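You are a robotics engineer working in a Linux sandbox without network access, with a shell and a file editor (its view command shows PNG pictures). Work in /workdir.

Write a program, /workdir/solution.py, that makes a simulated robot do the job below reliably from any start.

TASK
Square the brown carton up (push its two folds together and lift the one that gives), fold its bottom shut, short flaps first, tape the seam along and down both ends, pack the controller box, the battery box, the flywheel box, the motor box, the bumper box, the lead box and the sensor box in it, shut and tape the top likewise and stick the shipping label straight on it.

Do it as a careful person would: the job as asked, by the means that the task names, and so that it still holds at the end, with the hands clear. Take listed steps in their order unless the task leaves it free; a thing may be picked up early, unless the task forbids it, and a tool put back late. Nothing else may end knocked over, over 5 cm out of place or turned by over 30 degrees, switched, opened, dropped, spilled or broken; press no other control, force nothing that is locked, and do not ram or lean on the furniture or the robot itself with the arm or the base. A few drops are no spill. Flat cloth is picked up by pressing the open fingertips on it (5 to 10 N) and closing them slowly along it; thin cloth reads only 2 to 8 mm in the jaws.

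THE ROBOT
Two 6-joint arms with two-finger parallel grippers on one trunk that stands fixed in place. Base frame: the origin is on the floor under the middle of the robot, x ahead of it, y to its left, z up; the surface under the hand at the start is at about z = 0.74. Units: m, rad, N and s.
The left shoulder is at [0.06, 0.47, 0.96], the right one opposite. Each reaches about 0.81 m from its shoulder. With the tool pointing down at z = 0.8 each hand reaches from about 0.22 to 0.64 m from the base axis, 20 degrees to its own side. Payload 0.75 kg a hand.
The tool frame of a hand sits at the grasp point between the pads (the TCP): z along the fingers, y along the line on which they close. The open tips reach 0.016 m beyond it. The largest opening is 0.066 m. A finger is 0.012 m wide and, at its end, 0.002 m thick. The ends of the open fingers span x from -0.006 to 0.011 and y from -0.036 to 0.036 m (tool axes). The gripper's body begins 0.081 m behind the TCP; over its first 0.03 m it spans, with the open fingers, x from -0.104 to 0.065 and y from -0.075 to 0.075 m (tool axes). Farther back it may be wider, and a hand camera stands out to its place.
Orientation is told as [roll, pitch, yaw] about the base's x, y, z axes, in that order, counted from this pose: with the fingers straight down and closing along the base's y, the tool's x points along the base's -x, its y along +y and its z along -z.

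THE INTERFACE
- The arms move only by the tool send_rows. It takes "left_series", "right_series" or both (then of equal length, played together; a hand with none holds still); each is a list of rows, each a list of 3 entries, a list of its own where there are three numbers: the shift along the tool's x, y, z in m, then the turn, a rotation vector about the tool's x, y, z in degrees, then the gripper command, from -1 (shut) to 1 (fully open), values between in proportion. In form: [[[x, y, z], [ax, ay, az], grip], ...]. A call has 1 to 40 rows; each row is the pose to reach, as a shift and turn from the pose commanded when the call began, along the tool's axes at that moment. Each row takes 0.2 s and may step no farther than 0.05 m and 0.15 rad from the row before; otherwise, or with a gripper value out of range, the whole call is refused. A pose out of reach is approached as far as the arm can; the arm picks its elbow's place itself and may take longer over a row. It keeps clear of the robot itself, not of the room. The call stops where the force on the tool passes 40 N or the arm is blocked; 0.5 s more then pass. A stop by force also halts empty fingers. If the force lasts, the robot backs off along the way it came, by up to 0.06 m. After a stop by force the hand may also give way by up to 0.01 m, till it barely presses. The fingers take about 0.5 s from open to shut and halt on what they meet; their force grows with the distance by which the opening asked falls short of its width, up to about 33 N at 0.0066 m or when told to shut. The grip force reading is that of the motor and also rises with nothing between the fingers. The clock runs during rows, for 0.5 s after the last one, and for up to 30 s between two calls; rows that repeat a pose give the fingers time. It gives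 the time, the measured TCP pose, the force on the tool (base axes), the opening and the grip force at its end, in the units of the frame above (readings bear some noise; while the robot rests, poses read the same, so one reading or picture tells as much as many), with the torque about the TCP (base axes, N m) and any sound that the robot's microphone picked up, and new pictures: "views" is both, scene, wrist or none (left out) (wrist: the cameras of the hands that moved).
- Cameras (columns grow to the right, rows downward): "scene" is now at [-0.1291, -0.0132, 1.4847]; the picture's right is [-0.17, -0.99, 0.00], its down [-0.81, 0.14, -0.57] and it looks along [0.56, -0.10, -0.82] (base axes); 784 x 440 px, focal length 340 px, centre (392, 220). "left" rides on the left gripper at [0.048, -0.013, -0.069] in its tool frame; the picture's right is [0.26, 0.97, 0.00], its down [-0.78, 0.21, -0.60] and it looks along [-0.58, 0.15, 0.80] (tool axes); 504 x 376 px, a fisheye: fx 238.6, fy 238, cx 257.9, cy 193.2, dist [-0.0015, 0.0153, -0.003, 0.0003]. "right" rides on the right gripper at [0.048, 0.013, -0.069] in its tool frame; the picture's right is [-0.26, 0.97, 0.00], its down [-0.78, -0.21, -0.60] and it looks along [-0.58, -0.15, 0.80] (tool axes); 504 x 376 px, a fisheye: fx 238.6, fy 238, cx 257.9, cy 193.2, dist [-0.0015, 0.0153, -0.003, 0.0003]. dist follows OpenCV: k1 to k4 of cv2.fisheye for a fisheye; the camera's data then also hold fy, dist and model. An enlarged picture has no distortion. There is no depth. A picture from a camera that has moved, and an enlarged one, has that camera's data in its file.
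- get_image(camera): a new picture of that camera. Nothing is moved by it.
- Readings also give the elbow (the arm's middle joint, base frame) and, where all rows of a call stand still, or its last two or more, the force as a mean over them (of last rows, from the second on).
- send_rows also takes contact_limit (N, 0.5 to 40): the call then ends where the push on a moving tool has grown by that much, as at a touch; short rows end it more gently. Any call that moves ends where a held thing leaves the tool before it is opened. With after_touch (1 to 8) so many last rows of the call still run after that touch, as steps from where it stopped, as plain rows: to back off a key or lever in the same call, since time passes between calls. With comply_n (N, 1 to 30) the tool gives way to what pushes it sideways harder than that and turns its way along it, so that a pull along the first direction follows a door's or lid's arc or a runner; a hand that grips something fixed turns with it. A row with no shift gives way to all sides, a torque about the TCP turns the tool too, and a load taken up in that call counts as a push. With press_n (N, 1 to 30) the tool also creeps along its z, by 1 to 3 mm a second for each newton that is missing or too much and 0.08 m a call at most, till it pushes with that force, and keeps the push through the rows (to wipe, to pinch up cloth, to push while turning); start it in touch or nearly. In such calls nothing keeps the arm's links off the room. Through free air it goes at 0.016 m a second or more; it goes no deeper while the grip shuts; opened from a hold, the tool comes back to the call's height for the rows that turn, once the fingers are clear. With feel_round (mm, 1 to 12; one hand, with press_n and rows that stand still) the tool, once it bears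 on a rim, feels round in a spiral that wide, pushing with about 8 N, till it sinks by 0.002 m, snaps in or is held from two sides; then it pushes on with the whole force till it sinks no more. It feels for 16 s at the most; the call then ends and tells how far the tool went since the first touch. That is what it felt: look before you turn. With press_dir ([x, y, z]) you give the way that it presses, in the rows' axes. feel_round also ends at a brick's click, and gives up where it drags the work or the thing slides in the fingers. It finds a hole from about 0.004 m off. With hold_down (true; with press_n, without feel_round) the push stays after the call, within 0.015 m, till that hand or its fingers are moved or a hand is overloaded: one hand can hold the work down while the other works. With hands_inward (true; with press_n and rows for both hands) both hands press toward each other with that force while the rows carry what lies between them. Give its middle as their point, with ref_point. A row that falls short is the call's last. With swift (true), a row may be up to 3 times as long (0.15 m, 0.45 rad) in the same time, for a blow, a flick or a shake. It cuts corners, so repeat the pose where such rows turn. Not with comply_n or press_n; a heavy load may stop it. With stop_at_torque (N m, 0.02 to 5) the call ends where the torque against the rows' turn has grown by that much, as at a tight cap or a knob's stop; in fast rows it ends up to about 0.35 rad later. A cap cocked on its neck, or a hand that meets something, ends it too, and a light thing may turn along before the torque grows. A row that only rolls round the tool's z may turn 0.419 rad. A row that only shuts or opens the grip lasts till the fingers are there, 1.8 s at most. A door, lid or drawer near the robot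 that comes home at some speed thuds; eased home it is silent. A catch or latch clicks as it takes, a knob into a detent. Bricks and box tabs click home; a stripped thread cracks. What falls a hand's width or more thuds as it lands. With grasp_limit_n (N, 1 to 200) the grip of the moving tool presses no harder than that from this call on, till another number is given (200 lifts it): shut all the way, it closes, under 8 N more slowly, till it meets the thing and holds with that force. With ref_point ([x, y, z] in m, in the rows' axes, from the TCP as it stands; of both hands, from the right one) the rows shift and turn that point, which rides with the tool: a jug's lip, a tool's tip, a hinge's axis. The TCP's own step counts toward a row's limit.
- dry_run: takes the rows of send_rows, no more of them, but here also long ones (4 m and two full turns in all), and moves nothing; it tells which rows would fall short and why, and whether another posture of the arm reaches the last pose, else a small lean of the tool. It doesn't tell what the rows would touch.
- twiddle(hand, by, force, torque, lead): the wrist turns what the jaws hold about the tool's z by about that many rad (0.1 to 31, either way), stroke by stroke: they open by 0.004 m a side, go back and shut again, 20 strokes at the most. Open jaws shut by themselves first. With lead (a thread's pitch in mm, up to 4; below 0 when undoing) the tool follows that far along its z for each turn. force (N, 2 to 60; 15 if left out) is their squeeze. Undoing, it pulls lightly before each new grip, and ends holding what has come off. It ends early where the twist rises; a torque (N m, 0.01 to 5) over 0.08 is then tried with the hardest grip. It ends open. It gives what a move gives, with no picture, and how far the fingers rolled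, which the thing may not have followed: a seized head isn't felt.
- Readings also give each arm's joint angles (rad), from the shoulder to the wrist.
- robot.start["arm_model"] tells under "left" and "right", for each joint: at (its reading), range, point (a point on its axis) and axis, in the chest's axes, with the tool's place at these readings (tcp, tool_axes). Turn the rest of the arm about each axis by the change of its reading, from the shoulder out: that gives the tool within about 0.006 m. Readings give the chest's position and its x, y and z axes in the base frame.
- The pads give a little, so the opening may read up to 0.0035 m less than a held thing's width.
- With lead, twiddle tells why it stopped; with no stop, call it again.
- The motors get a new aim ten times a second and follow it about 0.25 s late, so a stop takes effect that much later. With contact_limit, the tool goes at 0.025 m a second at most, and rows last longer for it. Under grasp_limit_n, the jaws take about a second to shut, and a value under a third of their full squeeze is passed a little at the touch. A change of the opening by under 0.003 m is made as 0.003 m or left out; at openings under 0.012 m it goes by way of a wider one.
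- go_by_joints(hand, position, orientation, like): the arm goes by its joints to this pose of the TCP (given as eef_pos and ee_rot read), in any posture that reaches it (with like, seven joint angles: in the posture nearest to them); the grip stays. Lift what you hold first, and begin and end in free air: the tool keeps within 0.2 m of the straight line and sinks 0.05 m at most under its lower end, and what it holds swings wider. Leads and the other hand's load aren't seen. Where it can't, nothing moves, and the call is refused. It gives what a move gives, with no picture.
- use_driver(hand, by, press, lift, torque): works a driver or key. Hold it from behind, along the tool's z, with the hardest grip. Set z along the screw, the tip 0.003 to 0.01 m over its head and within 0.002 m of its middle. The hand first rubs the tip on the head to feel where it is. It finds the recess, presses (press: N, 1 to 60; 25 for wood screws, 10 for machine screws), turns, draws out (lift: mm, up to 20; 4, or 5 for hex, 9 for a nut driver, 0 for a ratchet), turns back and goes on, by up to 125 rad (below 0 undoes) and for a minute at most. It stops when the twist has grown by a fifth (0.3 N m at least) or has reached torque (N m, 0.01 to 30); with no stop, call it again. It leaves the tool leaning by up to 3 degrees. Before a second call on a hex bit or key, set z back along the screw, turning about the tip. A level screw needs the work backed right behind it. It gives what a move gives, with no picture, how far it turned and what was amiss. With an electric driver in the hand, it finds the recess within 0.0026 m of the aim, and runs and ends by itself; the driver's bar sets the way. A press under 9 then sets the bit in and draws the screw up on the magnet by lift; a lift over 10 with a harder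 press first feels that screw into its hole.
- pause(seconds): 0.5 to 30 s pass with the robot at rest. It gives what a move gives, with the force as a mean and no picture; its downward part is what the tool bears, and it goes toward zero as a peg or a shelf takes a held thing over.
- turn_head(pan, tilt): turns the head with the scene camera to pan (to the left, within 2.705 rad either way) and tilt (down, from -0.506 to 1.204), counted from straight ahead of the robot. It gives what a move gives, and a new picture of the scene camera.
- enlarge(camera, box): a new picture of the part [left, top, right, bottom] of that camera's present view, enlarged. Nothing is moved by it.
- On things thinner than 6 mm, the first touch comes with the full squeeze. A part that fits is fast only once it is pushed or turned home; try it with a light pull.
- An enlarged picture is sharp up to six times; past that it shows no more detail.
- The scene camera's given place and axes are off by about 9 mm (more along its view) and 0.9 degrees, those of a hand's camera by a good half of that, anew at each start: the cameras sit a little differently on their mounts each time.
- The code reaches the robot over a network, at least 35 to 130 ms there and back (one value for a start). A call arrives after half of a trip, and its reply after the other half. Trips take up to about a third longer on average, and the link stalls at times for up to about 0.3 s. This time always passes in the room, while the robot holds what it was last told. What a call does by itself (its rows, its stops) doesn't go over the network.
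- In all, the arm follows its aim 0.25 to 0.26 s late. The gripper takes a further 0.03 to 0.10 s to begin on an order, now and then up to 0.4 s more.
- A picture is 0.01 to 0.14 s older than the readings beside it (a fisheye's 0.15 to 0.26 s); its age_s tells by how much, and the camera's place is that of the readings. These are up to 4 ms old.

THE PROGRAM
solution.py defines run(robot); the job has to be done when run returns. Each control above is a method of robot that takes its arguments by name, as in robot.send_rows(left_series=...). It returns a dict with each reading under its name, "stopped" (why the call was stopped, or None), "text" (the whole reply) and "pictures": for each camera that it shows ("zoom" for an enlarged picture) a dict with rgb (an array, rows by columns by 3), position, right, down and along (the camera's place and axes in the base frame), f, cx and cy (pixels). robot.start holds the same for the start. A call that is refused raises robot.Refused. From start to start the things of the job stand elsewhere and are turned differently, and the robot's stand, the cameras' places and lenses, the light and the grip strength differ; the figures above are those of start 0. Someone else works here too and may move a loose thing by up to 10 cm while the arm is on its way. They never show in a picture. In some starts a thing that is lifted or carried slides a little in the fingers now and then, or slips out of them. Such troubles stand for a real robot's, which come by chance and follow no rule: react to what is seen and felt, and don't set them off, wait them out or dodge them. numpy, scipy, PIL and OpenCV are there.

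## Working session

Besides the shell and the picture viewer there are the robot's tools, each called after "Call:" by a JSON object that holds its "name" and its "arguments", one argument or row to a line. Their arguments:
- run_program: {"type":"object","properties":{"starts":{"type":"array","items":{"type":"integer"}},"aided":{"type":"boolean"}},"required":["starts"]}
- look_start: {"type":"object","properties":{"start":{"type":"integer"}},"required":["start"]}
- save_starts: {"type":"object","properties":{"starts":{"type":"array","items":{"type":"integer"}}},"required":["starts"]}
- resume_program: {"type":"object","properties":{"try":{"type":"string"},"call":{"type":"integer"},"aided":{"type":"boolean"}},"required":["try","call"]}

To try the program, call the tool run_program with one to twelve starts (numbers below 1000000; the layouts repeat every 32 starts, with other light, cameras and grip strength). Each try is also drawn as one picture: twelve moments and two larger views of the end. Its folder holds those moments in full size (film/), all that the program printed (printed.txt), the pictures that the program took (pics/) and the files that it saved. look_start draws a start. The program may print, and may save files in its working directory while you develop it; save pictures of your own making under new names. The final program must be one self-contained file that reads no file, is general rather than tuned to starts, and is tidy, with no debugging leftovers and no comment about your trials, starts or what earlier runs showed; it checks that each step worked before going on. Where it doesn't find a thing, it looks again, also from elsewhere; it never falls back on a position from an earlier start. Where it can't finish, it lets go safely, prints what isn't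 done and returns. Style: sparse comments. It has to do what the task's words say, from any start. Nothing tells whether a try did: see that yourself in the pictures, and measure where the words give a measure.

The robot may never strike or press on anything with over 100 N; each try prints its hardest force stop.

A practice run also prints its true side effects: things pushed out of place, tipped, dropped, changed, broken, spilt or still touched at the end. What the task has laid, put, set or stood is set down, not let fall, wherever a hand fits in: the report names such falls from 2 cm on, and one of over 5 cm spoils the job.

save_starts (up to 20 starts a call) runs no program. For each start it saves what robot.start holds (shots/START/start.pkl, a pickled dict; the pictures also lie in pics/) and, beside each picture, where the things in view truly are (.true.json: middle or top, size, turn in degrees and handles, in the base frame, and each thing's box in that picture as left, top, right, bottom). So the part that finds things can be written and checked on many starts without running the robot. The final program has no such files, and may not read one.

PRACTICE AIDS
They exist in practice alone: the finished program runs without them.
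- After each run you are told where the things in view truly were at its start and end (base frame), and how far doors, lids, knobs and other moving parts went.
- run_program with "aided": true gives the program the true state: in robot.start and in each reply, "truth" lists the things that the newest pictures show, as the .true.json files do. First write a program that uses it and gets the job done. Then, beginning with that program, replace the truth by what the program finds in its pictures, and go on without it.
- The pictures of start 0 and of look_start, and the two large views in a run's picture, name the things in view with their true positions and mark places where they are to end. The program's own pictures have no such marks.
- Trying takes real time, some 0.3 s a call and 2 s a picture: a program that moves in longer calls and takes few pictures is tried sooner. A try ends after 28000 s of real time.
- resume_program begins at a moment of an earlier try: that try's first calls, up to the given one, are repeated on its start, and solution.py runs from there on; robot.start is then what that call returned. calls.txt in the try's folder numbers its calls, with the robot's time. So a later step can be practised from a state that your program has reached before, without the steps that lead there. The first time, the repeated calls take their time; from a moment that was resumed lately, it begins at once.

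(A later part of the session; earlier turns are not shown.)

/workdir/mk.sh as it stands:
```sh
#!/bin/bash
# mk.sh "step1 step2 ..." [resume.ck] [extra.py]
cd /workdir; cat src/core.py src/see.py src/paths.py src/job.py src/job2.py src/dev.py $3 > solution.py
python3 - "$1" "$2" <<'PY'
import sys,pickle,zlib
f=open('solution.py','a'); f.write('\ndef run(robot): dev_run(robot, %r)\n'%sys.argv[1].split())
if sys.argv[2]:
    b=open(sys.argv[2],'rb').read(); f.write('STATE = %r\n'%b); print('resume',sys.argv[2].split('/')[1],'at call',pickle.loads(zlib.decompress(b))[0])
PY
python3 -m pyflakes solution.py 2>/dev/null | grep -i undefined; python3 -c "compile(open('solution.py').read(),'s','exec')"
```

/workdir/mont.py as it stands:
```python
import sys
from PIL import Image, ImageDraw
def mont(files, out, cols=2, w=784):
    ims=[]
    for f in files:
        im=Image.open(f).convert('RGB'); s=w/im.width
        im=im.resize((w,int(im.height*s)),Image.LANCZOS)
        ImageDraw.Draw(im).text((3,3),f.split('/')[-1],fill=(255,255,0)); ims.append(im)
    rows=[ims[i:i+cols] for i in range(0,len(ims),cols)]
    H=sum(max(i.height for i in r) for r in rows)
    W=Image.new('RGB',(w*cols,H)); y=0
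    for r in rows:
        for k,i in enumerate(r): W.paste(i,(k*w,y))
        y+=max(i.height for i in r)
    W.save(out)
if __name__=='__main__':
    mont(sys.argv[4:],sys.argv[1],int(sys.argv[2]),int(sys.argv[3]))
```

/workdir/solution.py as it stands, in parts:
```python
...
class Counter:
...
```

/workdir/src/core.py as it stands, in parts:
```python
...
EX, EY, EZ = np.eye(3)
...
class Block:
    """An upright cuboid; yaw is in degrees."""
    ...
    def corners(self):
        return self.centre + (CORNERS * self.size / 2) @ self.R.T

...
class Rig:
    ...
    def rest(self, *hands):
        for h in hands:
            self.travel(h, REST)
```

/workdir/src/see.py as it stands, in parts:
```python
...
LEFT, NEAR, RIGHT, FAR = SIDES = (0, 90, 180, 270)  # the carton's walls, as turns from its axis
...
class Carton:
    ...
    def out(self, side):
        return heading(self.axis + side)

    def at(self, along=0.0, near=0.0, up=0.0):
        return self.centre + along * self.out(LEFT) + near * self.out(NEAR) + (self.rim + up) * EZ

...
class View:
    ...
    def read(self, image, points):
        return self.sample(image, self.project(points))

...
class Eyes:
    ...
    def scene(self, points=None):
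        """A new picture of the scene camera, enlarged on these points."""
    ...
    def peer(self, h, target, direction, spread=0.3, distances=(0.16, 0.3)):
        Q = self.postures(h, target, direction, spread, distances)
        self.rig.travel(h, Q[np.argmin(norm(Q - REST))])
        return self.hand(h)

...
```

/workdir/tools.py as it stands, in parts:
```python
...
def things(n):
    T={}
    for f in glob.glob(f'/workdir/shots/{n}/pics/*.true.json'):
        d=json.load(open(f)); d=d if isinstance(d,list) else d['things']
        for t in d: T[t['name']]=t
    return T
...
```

```bash
cd /workdir; ls pics exp 2>/dev/null | head -30; ls runs | head -12 | tr '\n' ' '
```

```text
exp:
e1.py
e10.py
e11.py
e12.py
e13.py
e14.py
e15.py
e16.py
e16b.py
e17.py
e18.py
e19.py
e2.py
e20.py
e21.py
e22.py
e23.py
e24.py
e25.py
e26.py
e27.py
e28.py
e29.py
e3.py
e30.py
e31.py
e32.py
e33.py
e4.py
002_start0 003_start0 004_start0 005_start0 006_start0 006_start3 006_start7 007_start0 008_start0 009_start0 010_start0 011_start0 
```

```bash
cd /workdir && cat > /tmp/x.py <<'EOF'
def inspect(j):
    rig=j.rig; c=j.carton
    j.eyes.scene(j.things["leaflet"].corners())
    j.eyes.scene(Block(c.at(), 0, (0.3, 0.3, 0.16)).corners())
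    j.eyes.peer("right", c.at(-0.124,0,-0.04), c.out(LEFT) - 0.5 * EZ); rig.rest("right")
    j.eyes.peer("left", c.at(0.124,0,-0.04), c.out(RIGHT) - 0.9 * EZ); rig.rest("left")
EOF
./mk.sh "press_label inspect" runs/119_start38/press_label.ck /tmp/x.py
```

```text
resume 119_start38 at call 895
```

Call:
{"name": "resume_program", "arguments": {
  "try": "119_start38",
  "call": 895
}}

```text
start 38: the program ran to its end; ended at 1850 s after 8 calls; force stops 0; side effects: none; picture: runs/120_start38/film.png
truly, at the start (base frame, m): brown carton middle [0.44, 0.01, 0.742], turned -97.0 degrees; controller box middle [0.433, 0.253, 0.752], turned -36.0 degrees; brown carton inside top [0.395, 0.016, 0.828], turned -97.0 degrees; battery box middle [0.346, 0.374, 0.756], turned -58.0 degrees; flywheel box middle [0.463, 0.428, 0.75], turned 15.0 degrees; motor box middle [0.335, 0.206, 0.759], turned -43.0 degrees; bumper box middle [0.635, 0.118, 0.754], turned 131.0 degrees; lead box middle [0.552, 0.308, 0.753], turned 155.0 degrees; sensor box middle [0.557, 0.212, 0.751], turned 35.0 degrees; shipping label middle [0.72, -0.287, 0.815], turned -95.0 degrees; brown carton left bottom flap middle [0.355, 0.056, 0.749], turned to 0.0 degrees (shut 90.0, open 0.0); brown carton left wall middle [0.444, 0.045, 0.749], turned to 2.0 degrees (shut 90.0, open 0.0); brown carton front bottom flap middle [0.347, 0.022, 0.742], turned to 0.0 degrees (shut 90.0, open 0.0); brown carton back bottom flap middle [0.325, -0.146, 0.752], turned to 0.0 degrees (shut 90.0, open 0.0); brown carton left top flap middle [0.533, 0.034, 0.749], turned to 0.0 degrees (shut 90.0, open 0.0); brown carton back wall middle [0.418, -0.158, 0.752], turned to 178.0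 degrees (shut 90.0, open 0.0)
truly, at the end (base frame, m): brown carton middle [0.488, 0.012, 0.792], turned -63.0 degrees; shipping label middle [0.445, -0.005, 0.845], turned 26.0 degrees; red tape gun middle [0.487, -0.4, 0.769], turned -1.0 degrees
truly, parts that move: brown carton left bottom flap turns from 90 (shut) to 0 (open) degrees: 0 at the start, -0.2 to 153.4 on the way, 89.7 at the end; brown carton left wall turns from 90 (shut) to 0 (open) degrees: 2 at the start, 2 to 135 on the way, 92 at the end; brown carton front bottom flap turns from 90 (shut) to 0 (open) degrees: 0 at the start, 0 to 90.4 on the way, 90 at the end; brown carton back bottom flap turns from 90 (shut) to 0 (open) degrees: 0 at the start, -0.7 to 90.4 on the way, 90 at the end; brown carton left top flap turns from 90 (shut) to 0 (open) degrees: 0 at the start, -0.6 to 107.9 on the way, 89.9 at the end; brown carton back wall turns from 90 (shut) to 0 (open) degrees: 178 at the start, 45 to 178 on the way, 88 at the end; brown carton front top flap turns from 90 (shut) to 0 (open) degrees: 0 at the start, -0.9 to 90.3 on the way, 90.2 at the end; brown carton back top flap turns from 90 (shut) to 0 (open) degrees: 0 at the start, -0.4 to 90.3 on the way, 89.9 at the end
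```

```bash
cd /workdir && ls runs/120_start38/pics/*.png | tail -5; python3 mont.py /tmp/m.png 2 700 $(ls runs/120_start38/pics/*.png | tail -4)
```

```text
runs/120_start38/pics/959_zoom.png
runs/120_start38/pics/960_zoom.png
runs/120_start38/pics/961_zoom.png
runs/120_start38/pics/963_right.png
runs/120_start38/pics/966_left.png
```

View /tmp/m.png

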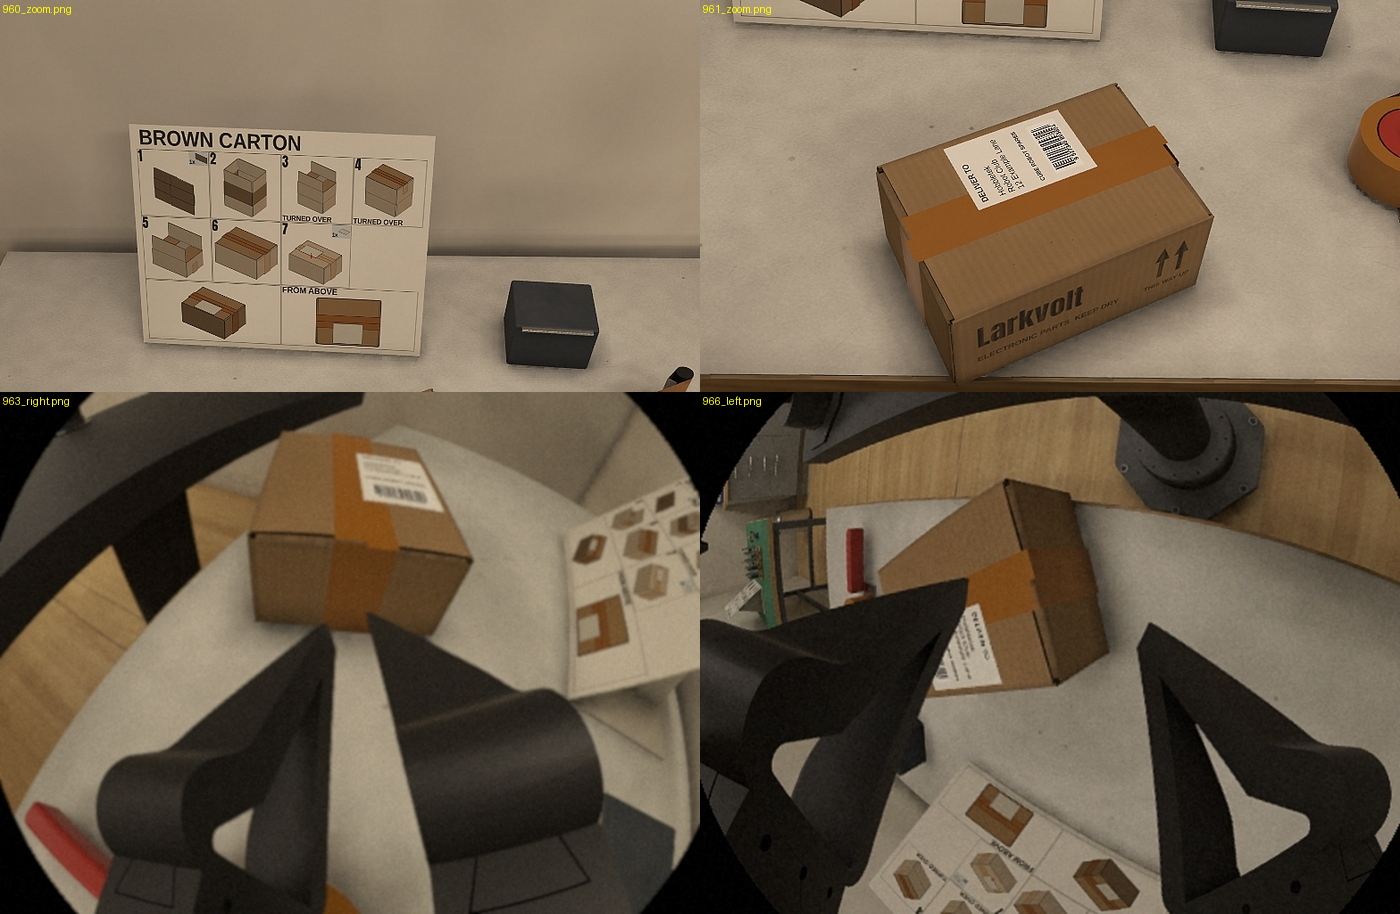

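```bash
cd /workdir && cat > build.sh <<'EOF'
#!/bin/bash
cd /workdir; cat src/core.py src/see.py src/paths.py src/job.py src/job2.py | grep -v '#D$' > solution.py
python3 -c "compile(open('solution.py').read(),'s','exec')"; python3 -m pyflakes solution.py
grep -nE '\b(log|rep|tr|snap|cmp_[a-z]+|truth_of|rep_roller|traceback|truth|open)\(' solution.py; grep -n '#D\|truth' solution.py; wc solution.py; cp solution.py old/final_$(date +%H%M).py
EOF
chmod +x build.sh; ./build.sh; python3 - <<'EOF'
import ast,re,collections
s=open('/workdir/solution.py').read(); t=ast.parse(s)
names=collections.Counter(re.findall(r'\b[A-Za-z_]\w*\b',s))
for n in ast.walk(t):
    if isinstance(n,(ast.FunctionDef,ast.ClassDef)) and names[n.name]<2 and not n.name.startswith('__'): print('unused def',n.name)
for n in t.body:
    if isinstance(n,ast.Assign):
        for x in ast.walk(n.targets[0]):
            if isinstance(x,ast.Name) and names[x.id]<2: print('unused const',x.id)
for f in ast.walk(t):
    if isinstance(f,ast.FunctionDef):
        st={x.id for x in ast.walk(f) if isinstance(x,ast.Name) and isinstance(x.ctx,ast.Store)}|{a.arg for a in f.args.args}
        ld={x.id for x in ast.walk(f) if isinstance(x,ast.Name) and isinstance(x.ctx,ast.Load)}
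        u=st-ld-{'_','self'}
        if u: print(f.name,u)
attrs=collections.Counter(x.attr for x in ast.walk(t) if isinstance(x,ast.Attribute) and isinstance(x.ctx,ast.Load))
print({x.attr for x in ast.walk(t) if isinstance(x,ast.Attribute) and isinstance(x.ctx,ast.Store) and not attrs[x.attr]})
print(max(map(len,s.split('\n'))), sum(len(l)>150 for l in s.split('\n')))
print([l.strip() for l in s.split('\n') if '#' in l and '-----' not in l])
EOF
```

```text
888:            logs = np.log([self.read(self.rgb[..., k], points[:, None] + patch).mean(1) for k in range(3)]).T
  2557  15872 132036 solution.py
command {'p'}
press_label {'centre'}
set()
172 3
['BOXES = {  # size, and hue as (red - green, green - blue) of the colour scaled to a top of 1', 'ARM_ERRORS = np.repeat((0.015, 0.05, 0.005, 0.004, 0.008), 3)  # arm joints, wrist joints, base, camera place and turn', 'ON_FLAPS, UPRIGHT = 0.187, 0.105  # height of the upper hinges over the table', "LEFT, NEAR, RIGHT, FAR = SIDES = (0, 90, 180, 270)  # the carton's walls, as turns from its axis", 'if roll == 180:  # its side plate hides the rest', "# The gun's frame: x along its handle to the nose, z up as it lies, the origin in the handle's middle.", "STATIONS = {  # x, y and axis of the carton, and the least distance of its middle from the table's near edge", "STACKS = ((-0.07, 26, 0.024), (0.007, 8, 0.0), (0.078, -14, -0.02))  # place on the carton's axis; the hand's lean and offset there"]
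python3.13: No module named pyflakes
```

```bash
cd /workdir && grep -v '#D$' src/job.py
```

```text
# ------------------------------------------------------------------ the job

BODY = vec(0.248, 0.178, 0.109)
STATIONS = {  # x, y and axis of the carton, and the least distance of its middle from the table's near edge
    "open": (0.395, -0.11, -92, 0.0), "stand": (0.35, -0.05, 105, 0.09), "tape": (0.395, -0.14, 125, 0.115),
    "turn": (0.455, -0.05, 95, 0.172), "pack": (0.37, 0.0, 122, 0.095), "label": (0.37, -0.025, 119, 0.11)}
STACKS = ((-0.07, 26, 0.024), (0.007, 8, 0.0), (0.078, -14, -0.02))  # place on the carton's axis; the hand's lean and offset there
STACK_OF = dict(zip(BOXES, (0, 0, 1, 1, 2, 2, 1)))
FLOOR = TABLE + 0.006
NOWHERE = Block(-EZ, 0, (0.01, 0.01, 0.01))


def on_table(centre, yaw, size):
    return Block((*centre[:2], TABLE + size[2] / 2), yaw, size)


def across(box, turn):
    """The width of a box between jaws that are turned so far from its length."""
    return box.size[1 - int(round(turn / 90)) % 2]


def span(box, turn, roll):
    """The widest that jaws can close on a box which they meet askew."""
    skew = rad(abs(wrap(turn, 90)))
    return across(box, turn) / np.cos(skew) / np.cos(rad(roll)) + 0.014 * np.tan(skew)


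def box_grasp(box, turn, lean, roll=0, slide=0.0):
    """The open hand round a box, its x turned from the box's length, its wrist leaning that way."""
    way = heading(box.yaw + turn)
    R = expm(way * rad(roll)) @ frame(leaning(way, lean), x=way)
    pad = box.centre + slide * way
    lowest = 0.005 + 0.01 * np.cos(rad(lean)) + 0.008 * abs(np.sin(rad(lean))) + 0.015 * abs(np.sin(rad(roll)))
    pad[2] = max(pad[2], box.top - box.size[2] + lowest)
    return Pose(pad - R @ PAD, R, min(OPEN, span(box, turn, roll) + 0.024))


def jaws(box):
    return Block(box.centre, box.yaw, (0.03, box.size[1] + 0.052, 0.1))


def pick_path(box, *how):
    grasp = box_grasp(box, *how)
    return [grasp.moved(0.025 * EZ - 0.055 * grasp.R[:, 2]), grasp.moved(0.028 * EZ), grasp, grasp.moved(0.06 * EZ)]


def put_path(box, lean, roll, slide=0.0):
    """Down at a slant, which drags a box that hangs by one end level again; then straight up."""
    down = box_grasp(box, 0, lean, roll, slide)
    return [down.moved(0.075 * EZ - 2 * slide * heading(box.yaw)), down, down.moved(0.06 * EZ)]


def raking(h, box, shift, lean, skew):
    """The fingertips press on a box's top and draw it along."""
    toward = rot_z(rad(skew)) @ unit((shoulder(h) - box.centre) * (1, 1, 0))
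    on = tip_at(vec(*box.centre[:2], box.top + 0.004), frame(leaning(toward, lean), x=toward), 0.008)
    return [on.moved(0.05 * EZ + 0.03 * toward), on.moved(0.012 * EZ), on.moved(push=-7 * EZ), on.moved(shift, push=-7 * EZ),
            on.moved(shift + 0.004 * EZ), on.moved(shift + 0.05 * EZ)]


class Job:
    def __init__(self, robot):
        self.rig = Rig(robot)
        self.things = self.rig.things
        self.things.update(dict.fromkeys(BOXES, NOWHERE))
        self.eyes = self.edges = self.flat = self.tube = self.carton = self.label = None
        self.gun = self.gun_home = self.gun_width = self.gun_rest = None
        self.droop, self.held, self.label_roll = 0.0, None, None
        self.holding = self.gun_out = False
        self.levels, self.unpacked = [FLOOR] * 3, list(BOXES)
        self.far = 0.1365

    # -------------------------------------------------------------- looking

    def calibrate(self):
        rig = self.rig
        self.things["leaflet"] = Block((0.92, 0, 0.9), 0, (0.4, 0.7, 0.4))
        self.things["clutter"] = Block((0.55, 0, 0.78), 0, (0.7, 1.4, 0.08))
        rig.rest(*HANDS)
        eyes = self.eyes = Eyes(rig)
        for _ in range(3):
            centre, yaw, _ = eyes.scene().find_flat()
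            frame_points = on_table(centre, yaw, (0.47, 0.33, 0.01)).corners()
            shots = [("scene", None, eyes.scene(frame_points))]
            centre, yaw, _ = shots[0][2].find_flat(centre, yaw)
            for h in HANDS:
                views = []
                for q in eyes.viewpoints(h, centre, 8):
                    rig.travel(h, q)
                    views.append((h, eyes.hand(h), rig.joints(h)))
                rig.rest(h)
                eyes.white[h] = np.median([view.white for _, view, _ in views], 0)
                shots += [(h, q, View(view.picture, view.position, view.axes, eyes.white[h])) for _, view, q in views]
            (centre, yaw), shares = eyes.calibrate(shots, centre, yaw)
            now = eyes.scene(frame_points).find_flat(centre, yaw)
            if np.median(shares) > 0.4 and now[2] > 0.5 and norm(now[0] - centre) < 0.004:
                self.flat = now[:2]
                del self.things["clutter"]
                return
        raise Failed("the cameras cannot be calibrated on the flat carton")

    def floor_at(self, point):
        return TABLE + 0.011 * ("flat" in self.things and self.things["flat"].distance(vec(*point[:2], TABLE + 0.005)) < 0)

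    def spot_box(self, view, name, near=None):
        box, share = view.find_box(name, near, TABLE if near is None else self.floor_at(near))
        if near is None and box and self.floor_at(box.centre) > TABLE:
            box, share = view.find_box(name, box.centre, self.floor_at(box.centre))
        if share > 0.5:
            self.things[name] = box
        return share > 0.5

    def see_boxes(self):
        self.rig.rest(*HANDS)
        views = [self.eyes.scene(cuboid((0.24, 0.72), ys, (TABLE,))) for ys in ((-0.2, self.edges[1]), (-0.66, 0.0))]
        for name in self.unpacked:
            if not (self.held and name == self.held[1]):
                any(self.spot_box(view, name) for view in views)

    def survey(self):
        """Finds the table's edges and all the things of the job."""
        eyes = self.eyes
        ends, side = eyes.scene().find_table()
        self.edges = ends[:, 0].max(), side
        self.note_flat(eyes.scene(on_table(*self.flat, (0.6, 0.46, 0.01)).corners()))
        right = eyes.scene(cuboid((0.26, 0.8), (-0.66, 0.0), (TABLE, TABLE + 0.08)))
        self.note_gun(right)
        self.note_label(right)
        self.see_boxes()
        self.seek_lost()

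    def note_flat(self, view):
        centre, yaw, share = view.find_flat()
        if share < 0.45:
            raise Failed("the flat carton is not to be seen")
        self.flat, self.things["flat"] = (centre, yaw), on_table(centre, yaw, (0.41, 0.273, 0.012))
        self.tube = centre - 0.085 * heading(yaw), yaw, 2

    def note_gun(self, view):
        centre, yaw, share = view.find_gun()
        if share > 0.4:
            self.gun = centre, yaw
            self.things["handle"] = on_table(centre, yaw, (0.13, 0.024, 0.046))
            self.things["roll"] = on_table(centre + rot_z(rad(yaw)) @ vec(0.155, 0.013, 0), yaw, (0.175, 0.115, 0.06))
        return share > 0.4

    def note_fallen_gun(self, view):
        centre, yaw, share, rest = view.find_fallen_gun()
        if share > 0.27:
            self.gun, self.gun_rest = (centre, wrap(yaw, 360)), rest
            handle, *others = fallen_gun(*rest)
            for name, piece in (("handle", handle), ("roll", np.vstack(others))):
                low, high = piece.min(0) * (1, 1, 0), piece.max(0)
                self.things[name] = on_table(centre + rot_z(rad(yaw)) @ (low + high) * (0.5, 0.5, 0), yaw, high - low)
        return share > 0.27

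    def note_label(self, view):
        centre, yaw, share = view.find_label(self.label)
        if share > 0.5:
            self.label = centre, yaw
            self.things["feeder"] = on_table(centre + 0.013 * heading(yaw + 90), yaw, (0.135, 0.155, 0.085))
        return share > 0.5

    def search_table(self, found, what):
        """Looks all over the table, with the arms out of the way and then with the hands' cameras."""
        self.unhand()
        self.rig.rest(*HANDS)
        for y in (0.3, -0.05, -0.4):
            if found(self.eyes.scene(cuboid((0.22, 0.8), (y - 0.33, y + 0.33), (TABLE,)))):
                return
        for h, x, y in (("left", 0.45, 0.3), ("left", 0.55, 0.05), ("right", 0.55, -0.15), ("right", 0.45, -0.4)):
            seen = found(self.eyes.peer(h, vec(x, y, TABLE), vec(0.2, 0, -1), 0.4, (0.25, 0.38)))
            self.rig.rest(h)
            if seen:
                return
        raise Failed(f"the {what} is not to be seen")

    def seek_lost(self):
        for name in self.unpacked:
            if self.things[name] is NOWHERE and not (self.held and name == self.held[1]):
                self.search_table(lambda view: self.spot_box(view, name), name + " box")

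    def seek_box(self, name):
        self.things[name] = NOWHERE
        self.see_boxes()
        self.seek_lost()

    # -------------------------------------------------------------- boxes

    def grasps(self, h, name, askew=False):
        box = self.things[name]
        tilts = list(itertools.product((0, -15, 15, -30, 30), (0, -12, 12))) if askew else [(0, 0)]
        options = [(turn + skew, lean, roll) for turn in (0, 90, 180, 270) for skew, roll in tilts
                   for lean in (-30, -20, -10, 0, 10, 20, 30, 38, 45) if span(box, turn + skew, roll) < 0.0605]
        return self.rig.ranked(h, lambda *how: pick_path(box, *how), options, ignore=(name, "flat", "leaflet", OTHER[h]),
                               cost=lambda turn, lean, roll: 0.015 * abs(wrap(turn, 90)) + 0.003 * abs(lean) + 0.03 * abs(roll))

    def packing_grasps(self, name, box):
        """Grasps with which the left hand can put this box on its stack."""
        _, lean, slide = STACKS[STACK_OF[name]]
        width = max(k for k in box.size[:2] if k < 0.0605)
        options = [(turn, lean + more, 0, slide) for turn in (0, 90, 180, 270) for more in (0, -3, 3) if across(box, turn) == width]
        return self.rig.ranked("left", lambda *how: pick_path(box, *how), options, ignore=(name, "leaflet", "right"),
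                               cost=lambda turn, tilt, *_: 0.03 * abs(tilt - lean))

    def holds(self, h, box, how):
        return across(box, how[0]) - 0.006 < self.rig.width(h) < span(box, how[0], how[2]) + 0.003

    def take(self, h, name, how, q):
        """Takes a box up; False if it is no longer where it was, or not in the jaws."""
        rig, planned = self.rig, self.things[name]
        rig.grip(**{h: box_grasp(planned, *how).gap})
        rig.travel(h, q)
        seen = self.spot_box(self.eyes.hand(h), name, planned.centre)
        box = self.things[name]
        turned = wrap(box.yaw - planned.yaw, 90 if box.size[0] == box.size[1] else 180)
        if not seen or box.size[2] != planned.size[2] or abs(turned) > 15:
            self.seek_box(name)
            return False
        box = Block(box.centre, planned.yaw + turned, box.size)
        _, above, grasp, lifted = pick_path(box, *how)
        rig.move(**{h: above}, shift=0.012)
        rig.settle(h)
        if rig.move(**{h: grasp}, shift=0.007):
            rig.grip(3, **{h: SHUT})
        width = across(box, how[0])
        holds = self.holds(h, box, how)
        rig.move(**{h: lifted.moved(gap=SHUT) if holds else [rig.aim(h).moved(gap=grasp.gap), lifted]}, shift=0.012)
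        if not (holds and self.holds(h, box, how)):
            self.seek_box(name)
            return False
        home = Block(box.centre, box.yaw + 90 * round(how[0] / 90), (box.size[:2].sum() - width, width, box.size[2]))
        self.held = h, name, home, how[1:]
        self.things[name] = NOWHERE
        rig.arm[h].carry([(*PAD, norm(home.corners() - grasp.p - grasp.R @ PAD).max() - 0.005)], weight=0.8)
        return True

    def holds_box(self):
        h, _, home, _ = self.held
        return self.rig.width(h) > home.size[1] - 0.008

    def release(self, spot, down):
        h, name, *_ = self.held
        self.rig.arm[h].carry()
        self.rig.grip(2, **{h: down.gap})
        self.things[name], self.held = spot, None

    def put(self, spot=None):
        """Sets the box in the hand down, or back where it was if something is in the way; looks for it if it was lost."""
        rig, (h, name, home, how) = self.rig, self.held
        path = start, down, above = put_path(spot or home, *how)
        rig.travel(h, rig.choose(h, lambda: path, [()], ignore=("table", *self.things))[1], pace=0.8)
        rig.settle(h, tries=1)
        for share in (0.6, 0.48, 0.36, 0.24, 0.12):
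            if self.holds_box():
                rig.move(**{h: down.moved(share * (start.p - down.p), SHUT)}, shift=0.006)
            if spot and self.holds_box() and rig.pose(h).p[2] - down.p[2] > max(0.075 * share + 0.009, 0.016):
                rig.move(**{h: start.moved(gap=SHUT)}, shift=0.01)
                self.put()
                self.see_boxes()
                return
        if self.holds_box():
            rig.lower(h, down, (0.004, 0, -0.004))
        placed = self.holds_box()
        self.release(spot or home, down)
        rig.move(**{h: above}, shift=0.012)
        if not placed:
            self.seek_box(name)

    def shift_box(self, h, name, spots, askew=False):
        """Moves a box to the first of the spots (centre, yaw) that suits; False if there is none."""
        box, rig = self.things[name], self.rig
        others = [self.things[k] for k in self.unpacked if k != name]
        for how, q in self.grasps(h, name, askew)[:6]:
            width = across(box, how[0])
            size = vec(box.size[:2].sum() - width, width, box.size[2])
            for centre, yaw in spots:
                spot = Block((*centre[:2], self.floor_at(centre) + size[2] / 2), yaw, size)
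                if any(min(jaws(spot).gap(b), jaws(b).gap(spot)) < 0 or spot.gap(b) < 0.012 for b in others):
                    continue
                if rig.rate(h, put_path(spot, *how[1:]), ignore=(name, "flat", OTHER[h]))[0] > 1.6:
                    rig.rest(OTHER[h])
                    if self.take(h, name, how, q):
                        self.put(spot)
                    return True
        return False

    def rim(self, spot):
        """How far a box lies within the table's near and left edges."""
        return min(spot.corners()[:, 0].min() - self.edges[0], self.edges[1] - spot.corners()[:, 1].max())

    def rake(self, h, name):
        """Draws a box that cannot be grasped nearer, or away from its neighbours; False if there is no room for that."""
        rig, box = self.rig, self.things[name]
        others = [b for k, b in self.things.items() if k not in (name, "leaflet") and b is not NOWHERE]

        def room(shift):
            spot = Block(box.centre + shift, box.yaw, box.size)
            return min(0.035, self.rim(spot) - 0.01, *(spot.gap(b) for b in others))

        def gain(shift):
            reach = np.maximum(norm((box.centre + [0 * shift, shift] - shoulder(h))[:, :2]), 0.58)
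            return 1.5 * (reach[0] - reach[1]) + room(shift) - room(0) - 0.1 * norm(shift)

        shifts = [length * heading(angle) for length in (0.015, 0.03, 0.05, 0.07) for angle in range(0, 360, 15)]
        shifts = [s for s in shifts if gain(s) > 0.012 and min(room(k * s) for k in (0.25, 0.5, 0.75, 1)) > min(room(0), 0.006)]
        for shift in sorted(shifts, key=gain, reverse=True)[:8] if self.floor_at(box.centre) == TABLE else ():
            ways = rig.ranked(h, lambda *how: raking(h, box, shift, *how), itertools.product((15, 25, 35, 43, 50), (0, -20, 20, -35, 35)),
                              lambda lean, skew: 0.003 * (lean + abs(skew)), (name, "leaflet", OTHER[h]))
            if ways:
                path = raking(h, box, shift, *ways[0][0])
                rig.rest(OTHER[h])
                rig.enter({h: ways[0][1]}, path[0].gap)
                rig.move(**{h: path[1]}, shift=0.012)
                rig.settle(h)
                rig.move(**{h: path[2:]}, shift=0.005)
                self.seek_box(name)
                return True
        return False

    def station(self, name):
        x, y, axis, inset = STATIONS[name]
        return vec(max(x, self.edges[0] + inset), y, TABLE), axis

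    def flat_way(self):
        """The places through which the flat carton goes to where it is opened, with room for a hand beside the gun."""
        (start, yaw), (goal, turned) = self.flat, self.station("open")
        tools = [self.things[k] for k in ("handle", "roll", "feeder") if k in self.things]
        while any(min(tool.gap(on_table(goal, turned, (0.43, 0.29, 0))), tool.gap(on_table(goal + 0.205 * heading(turned), turned, (0.1, 0.11, 0)))) < 0 for tool in tools):
            goal = goal + 0.005 * EY
        y = max(start[1], goal[1])
        return [(start, yaw), (vec(start[0], y, TABLE), yaw), (vec(goal[0], y, TABLE), turned), (goal, turned)]

    def work_room(self):
        """The parts of the table that the carton and the hands will need."""
        room = [on_table(*self.station(name), BODY + (0.07, 0.07, 0)) for name in STATIONS if name != "open"]
        if self.carton:
            return room
        way = self.flat_way()
        centre, yaw = way[-1]
        return room + [on_table(centre - 0.25 * heading(yaw), yaw, (0.12, 0.15, 0.1))] + [on_table(*place, (0.43, 0.3, 0.1)) for place in way]

    def parking(self, name, room):
        """Spots outside the room, those with the most space round them and in easy reach first."""
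        (near, left), spots = self.edges, []
        others = [self.things[k] for k in self.unpacked if k != name]
        for centre in cuboid(np.arange(near + 0.05, 0.68, 0.015), np.arange(0.06, min(left - 0.04, 0.58), 0.015), (0,)):
            reach = norm(centre[:2] - shoulder("left")[:2])
            for yaw in (0, 90) if reach < 0.58 else (0, -25) if reach < 0.67 else ():
                spot = on_table(centre, yaw, self.things[name].size)
                if self.rim(spot) > 0.018 and min(spot.gap(b) for b in room) > 0.005:
                    cost = (0.4 * max(reach - 0.42, 0) - 0.1 * centre[1] - min(self.rim(spot), 0.045)
                            - min([0.04, *(spot.gap(b) for b in others)]) + 0.01 * (yaw > 0))
                    spots += [(cost, centre, yaw), (cost, centre, yaw + 180)]
        return [spot[1:] for spot in sorted(spots, key=lambda spot: spot[0])]

    def clear(self):
        """Moves the boxes out of the carton's way, to where the left hand can get them."""
        relay = [(vec(x, y, 0), yaw) for x, y in ((0.37, 0.0), (0.4, 0.02), (0.34, -0.03), (0.42, -0.03)) for yaw in range(0, 360, 30)]
        slid = False
        self.seek_lost()
        for _ in range(30):
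            room = self.work_room()
            astray = [k for k in BOXES if min(self.things[k].gap(b) for b in room) < 0 or not self.grasps("left", k)]
            if not astray:
                self.rig.rest(*HANDS)
                before = {k: b.centre for k, b in self.things.items()}
                self.survey()
                if all(norm(self.things[k].centre - before[k]) < 0.015 for k in before):
                    return
                continue
            astray.sort(key=lambda k: (self.floor_at(self.things[k].centre) == TABLE, -self.things[k].centre[1]))
            remote = [k for k in astray if not self.grasps("left", k)]
            beside = [k for k in BOXES if any(k != a and self.things[k].gap(self.things[a]) < 0.04 for a in astray)]
            if not (any(self.shift_box("left", k, self.parking(k, room)) for k in astray)
                    or any(self.shift_box(h, k, relay, askew) for askew in (False, True) for k in remote for h in HANDS[::-1])
                    or any(self.rake(h, k) for k in remote for h in HANDS)
                    or any(self.shift_box("left", k, self.parking(k, room)) for k in beside)):
                if slid or any(self.things[k].gap(on_table(*place, (0.42, 0.28, 0))) < 0 for k in astray for place in self.flat_way()):
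                    break
                slid = True
                self.slide_flat()
        raise Failed("the boxes cannot be cleared out of the way")

    def keep_clear(self):
        """Moves boxes aside that have got into the standing carton's way."""
        self.see_boxes()
        room = self.work_room()
        for name in self.unpacked:
            if min(self.things[name].gap(b) for b in room) < -0.02:
                self.shift_box("left", name, self.parking(name, room))
        self.rig.rest("left")
```

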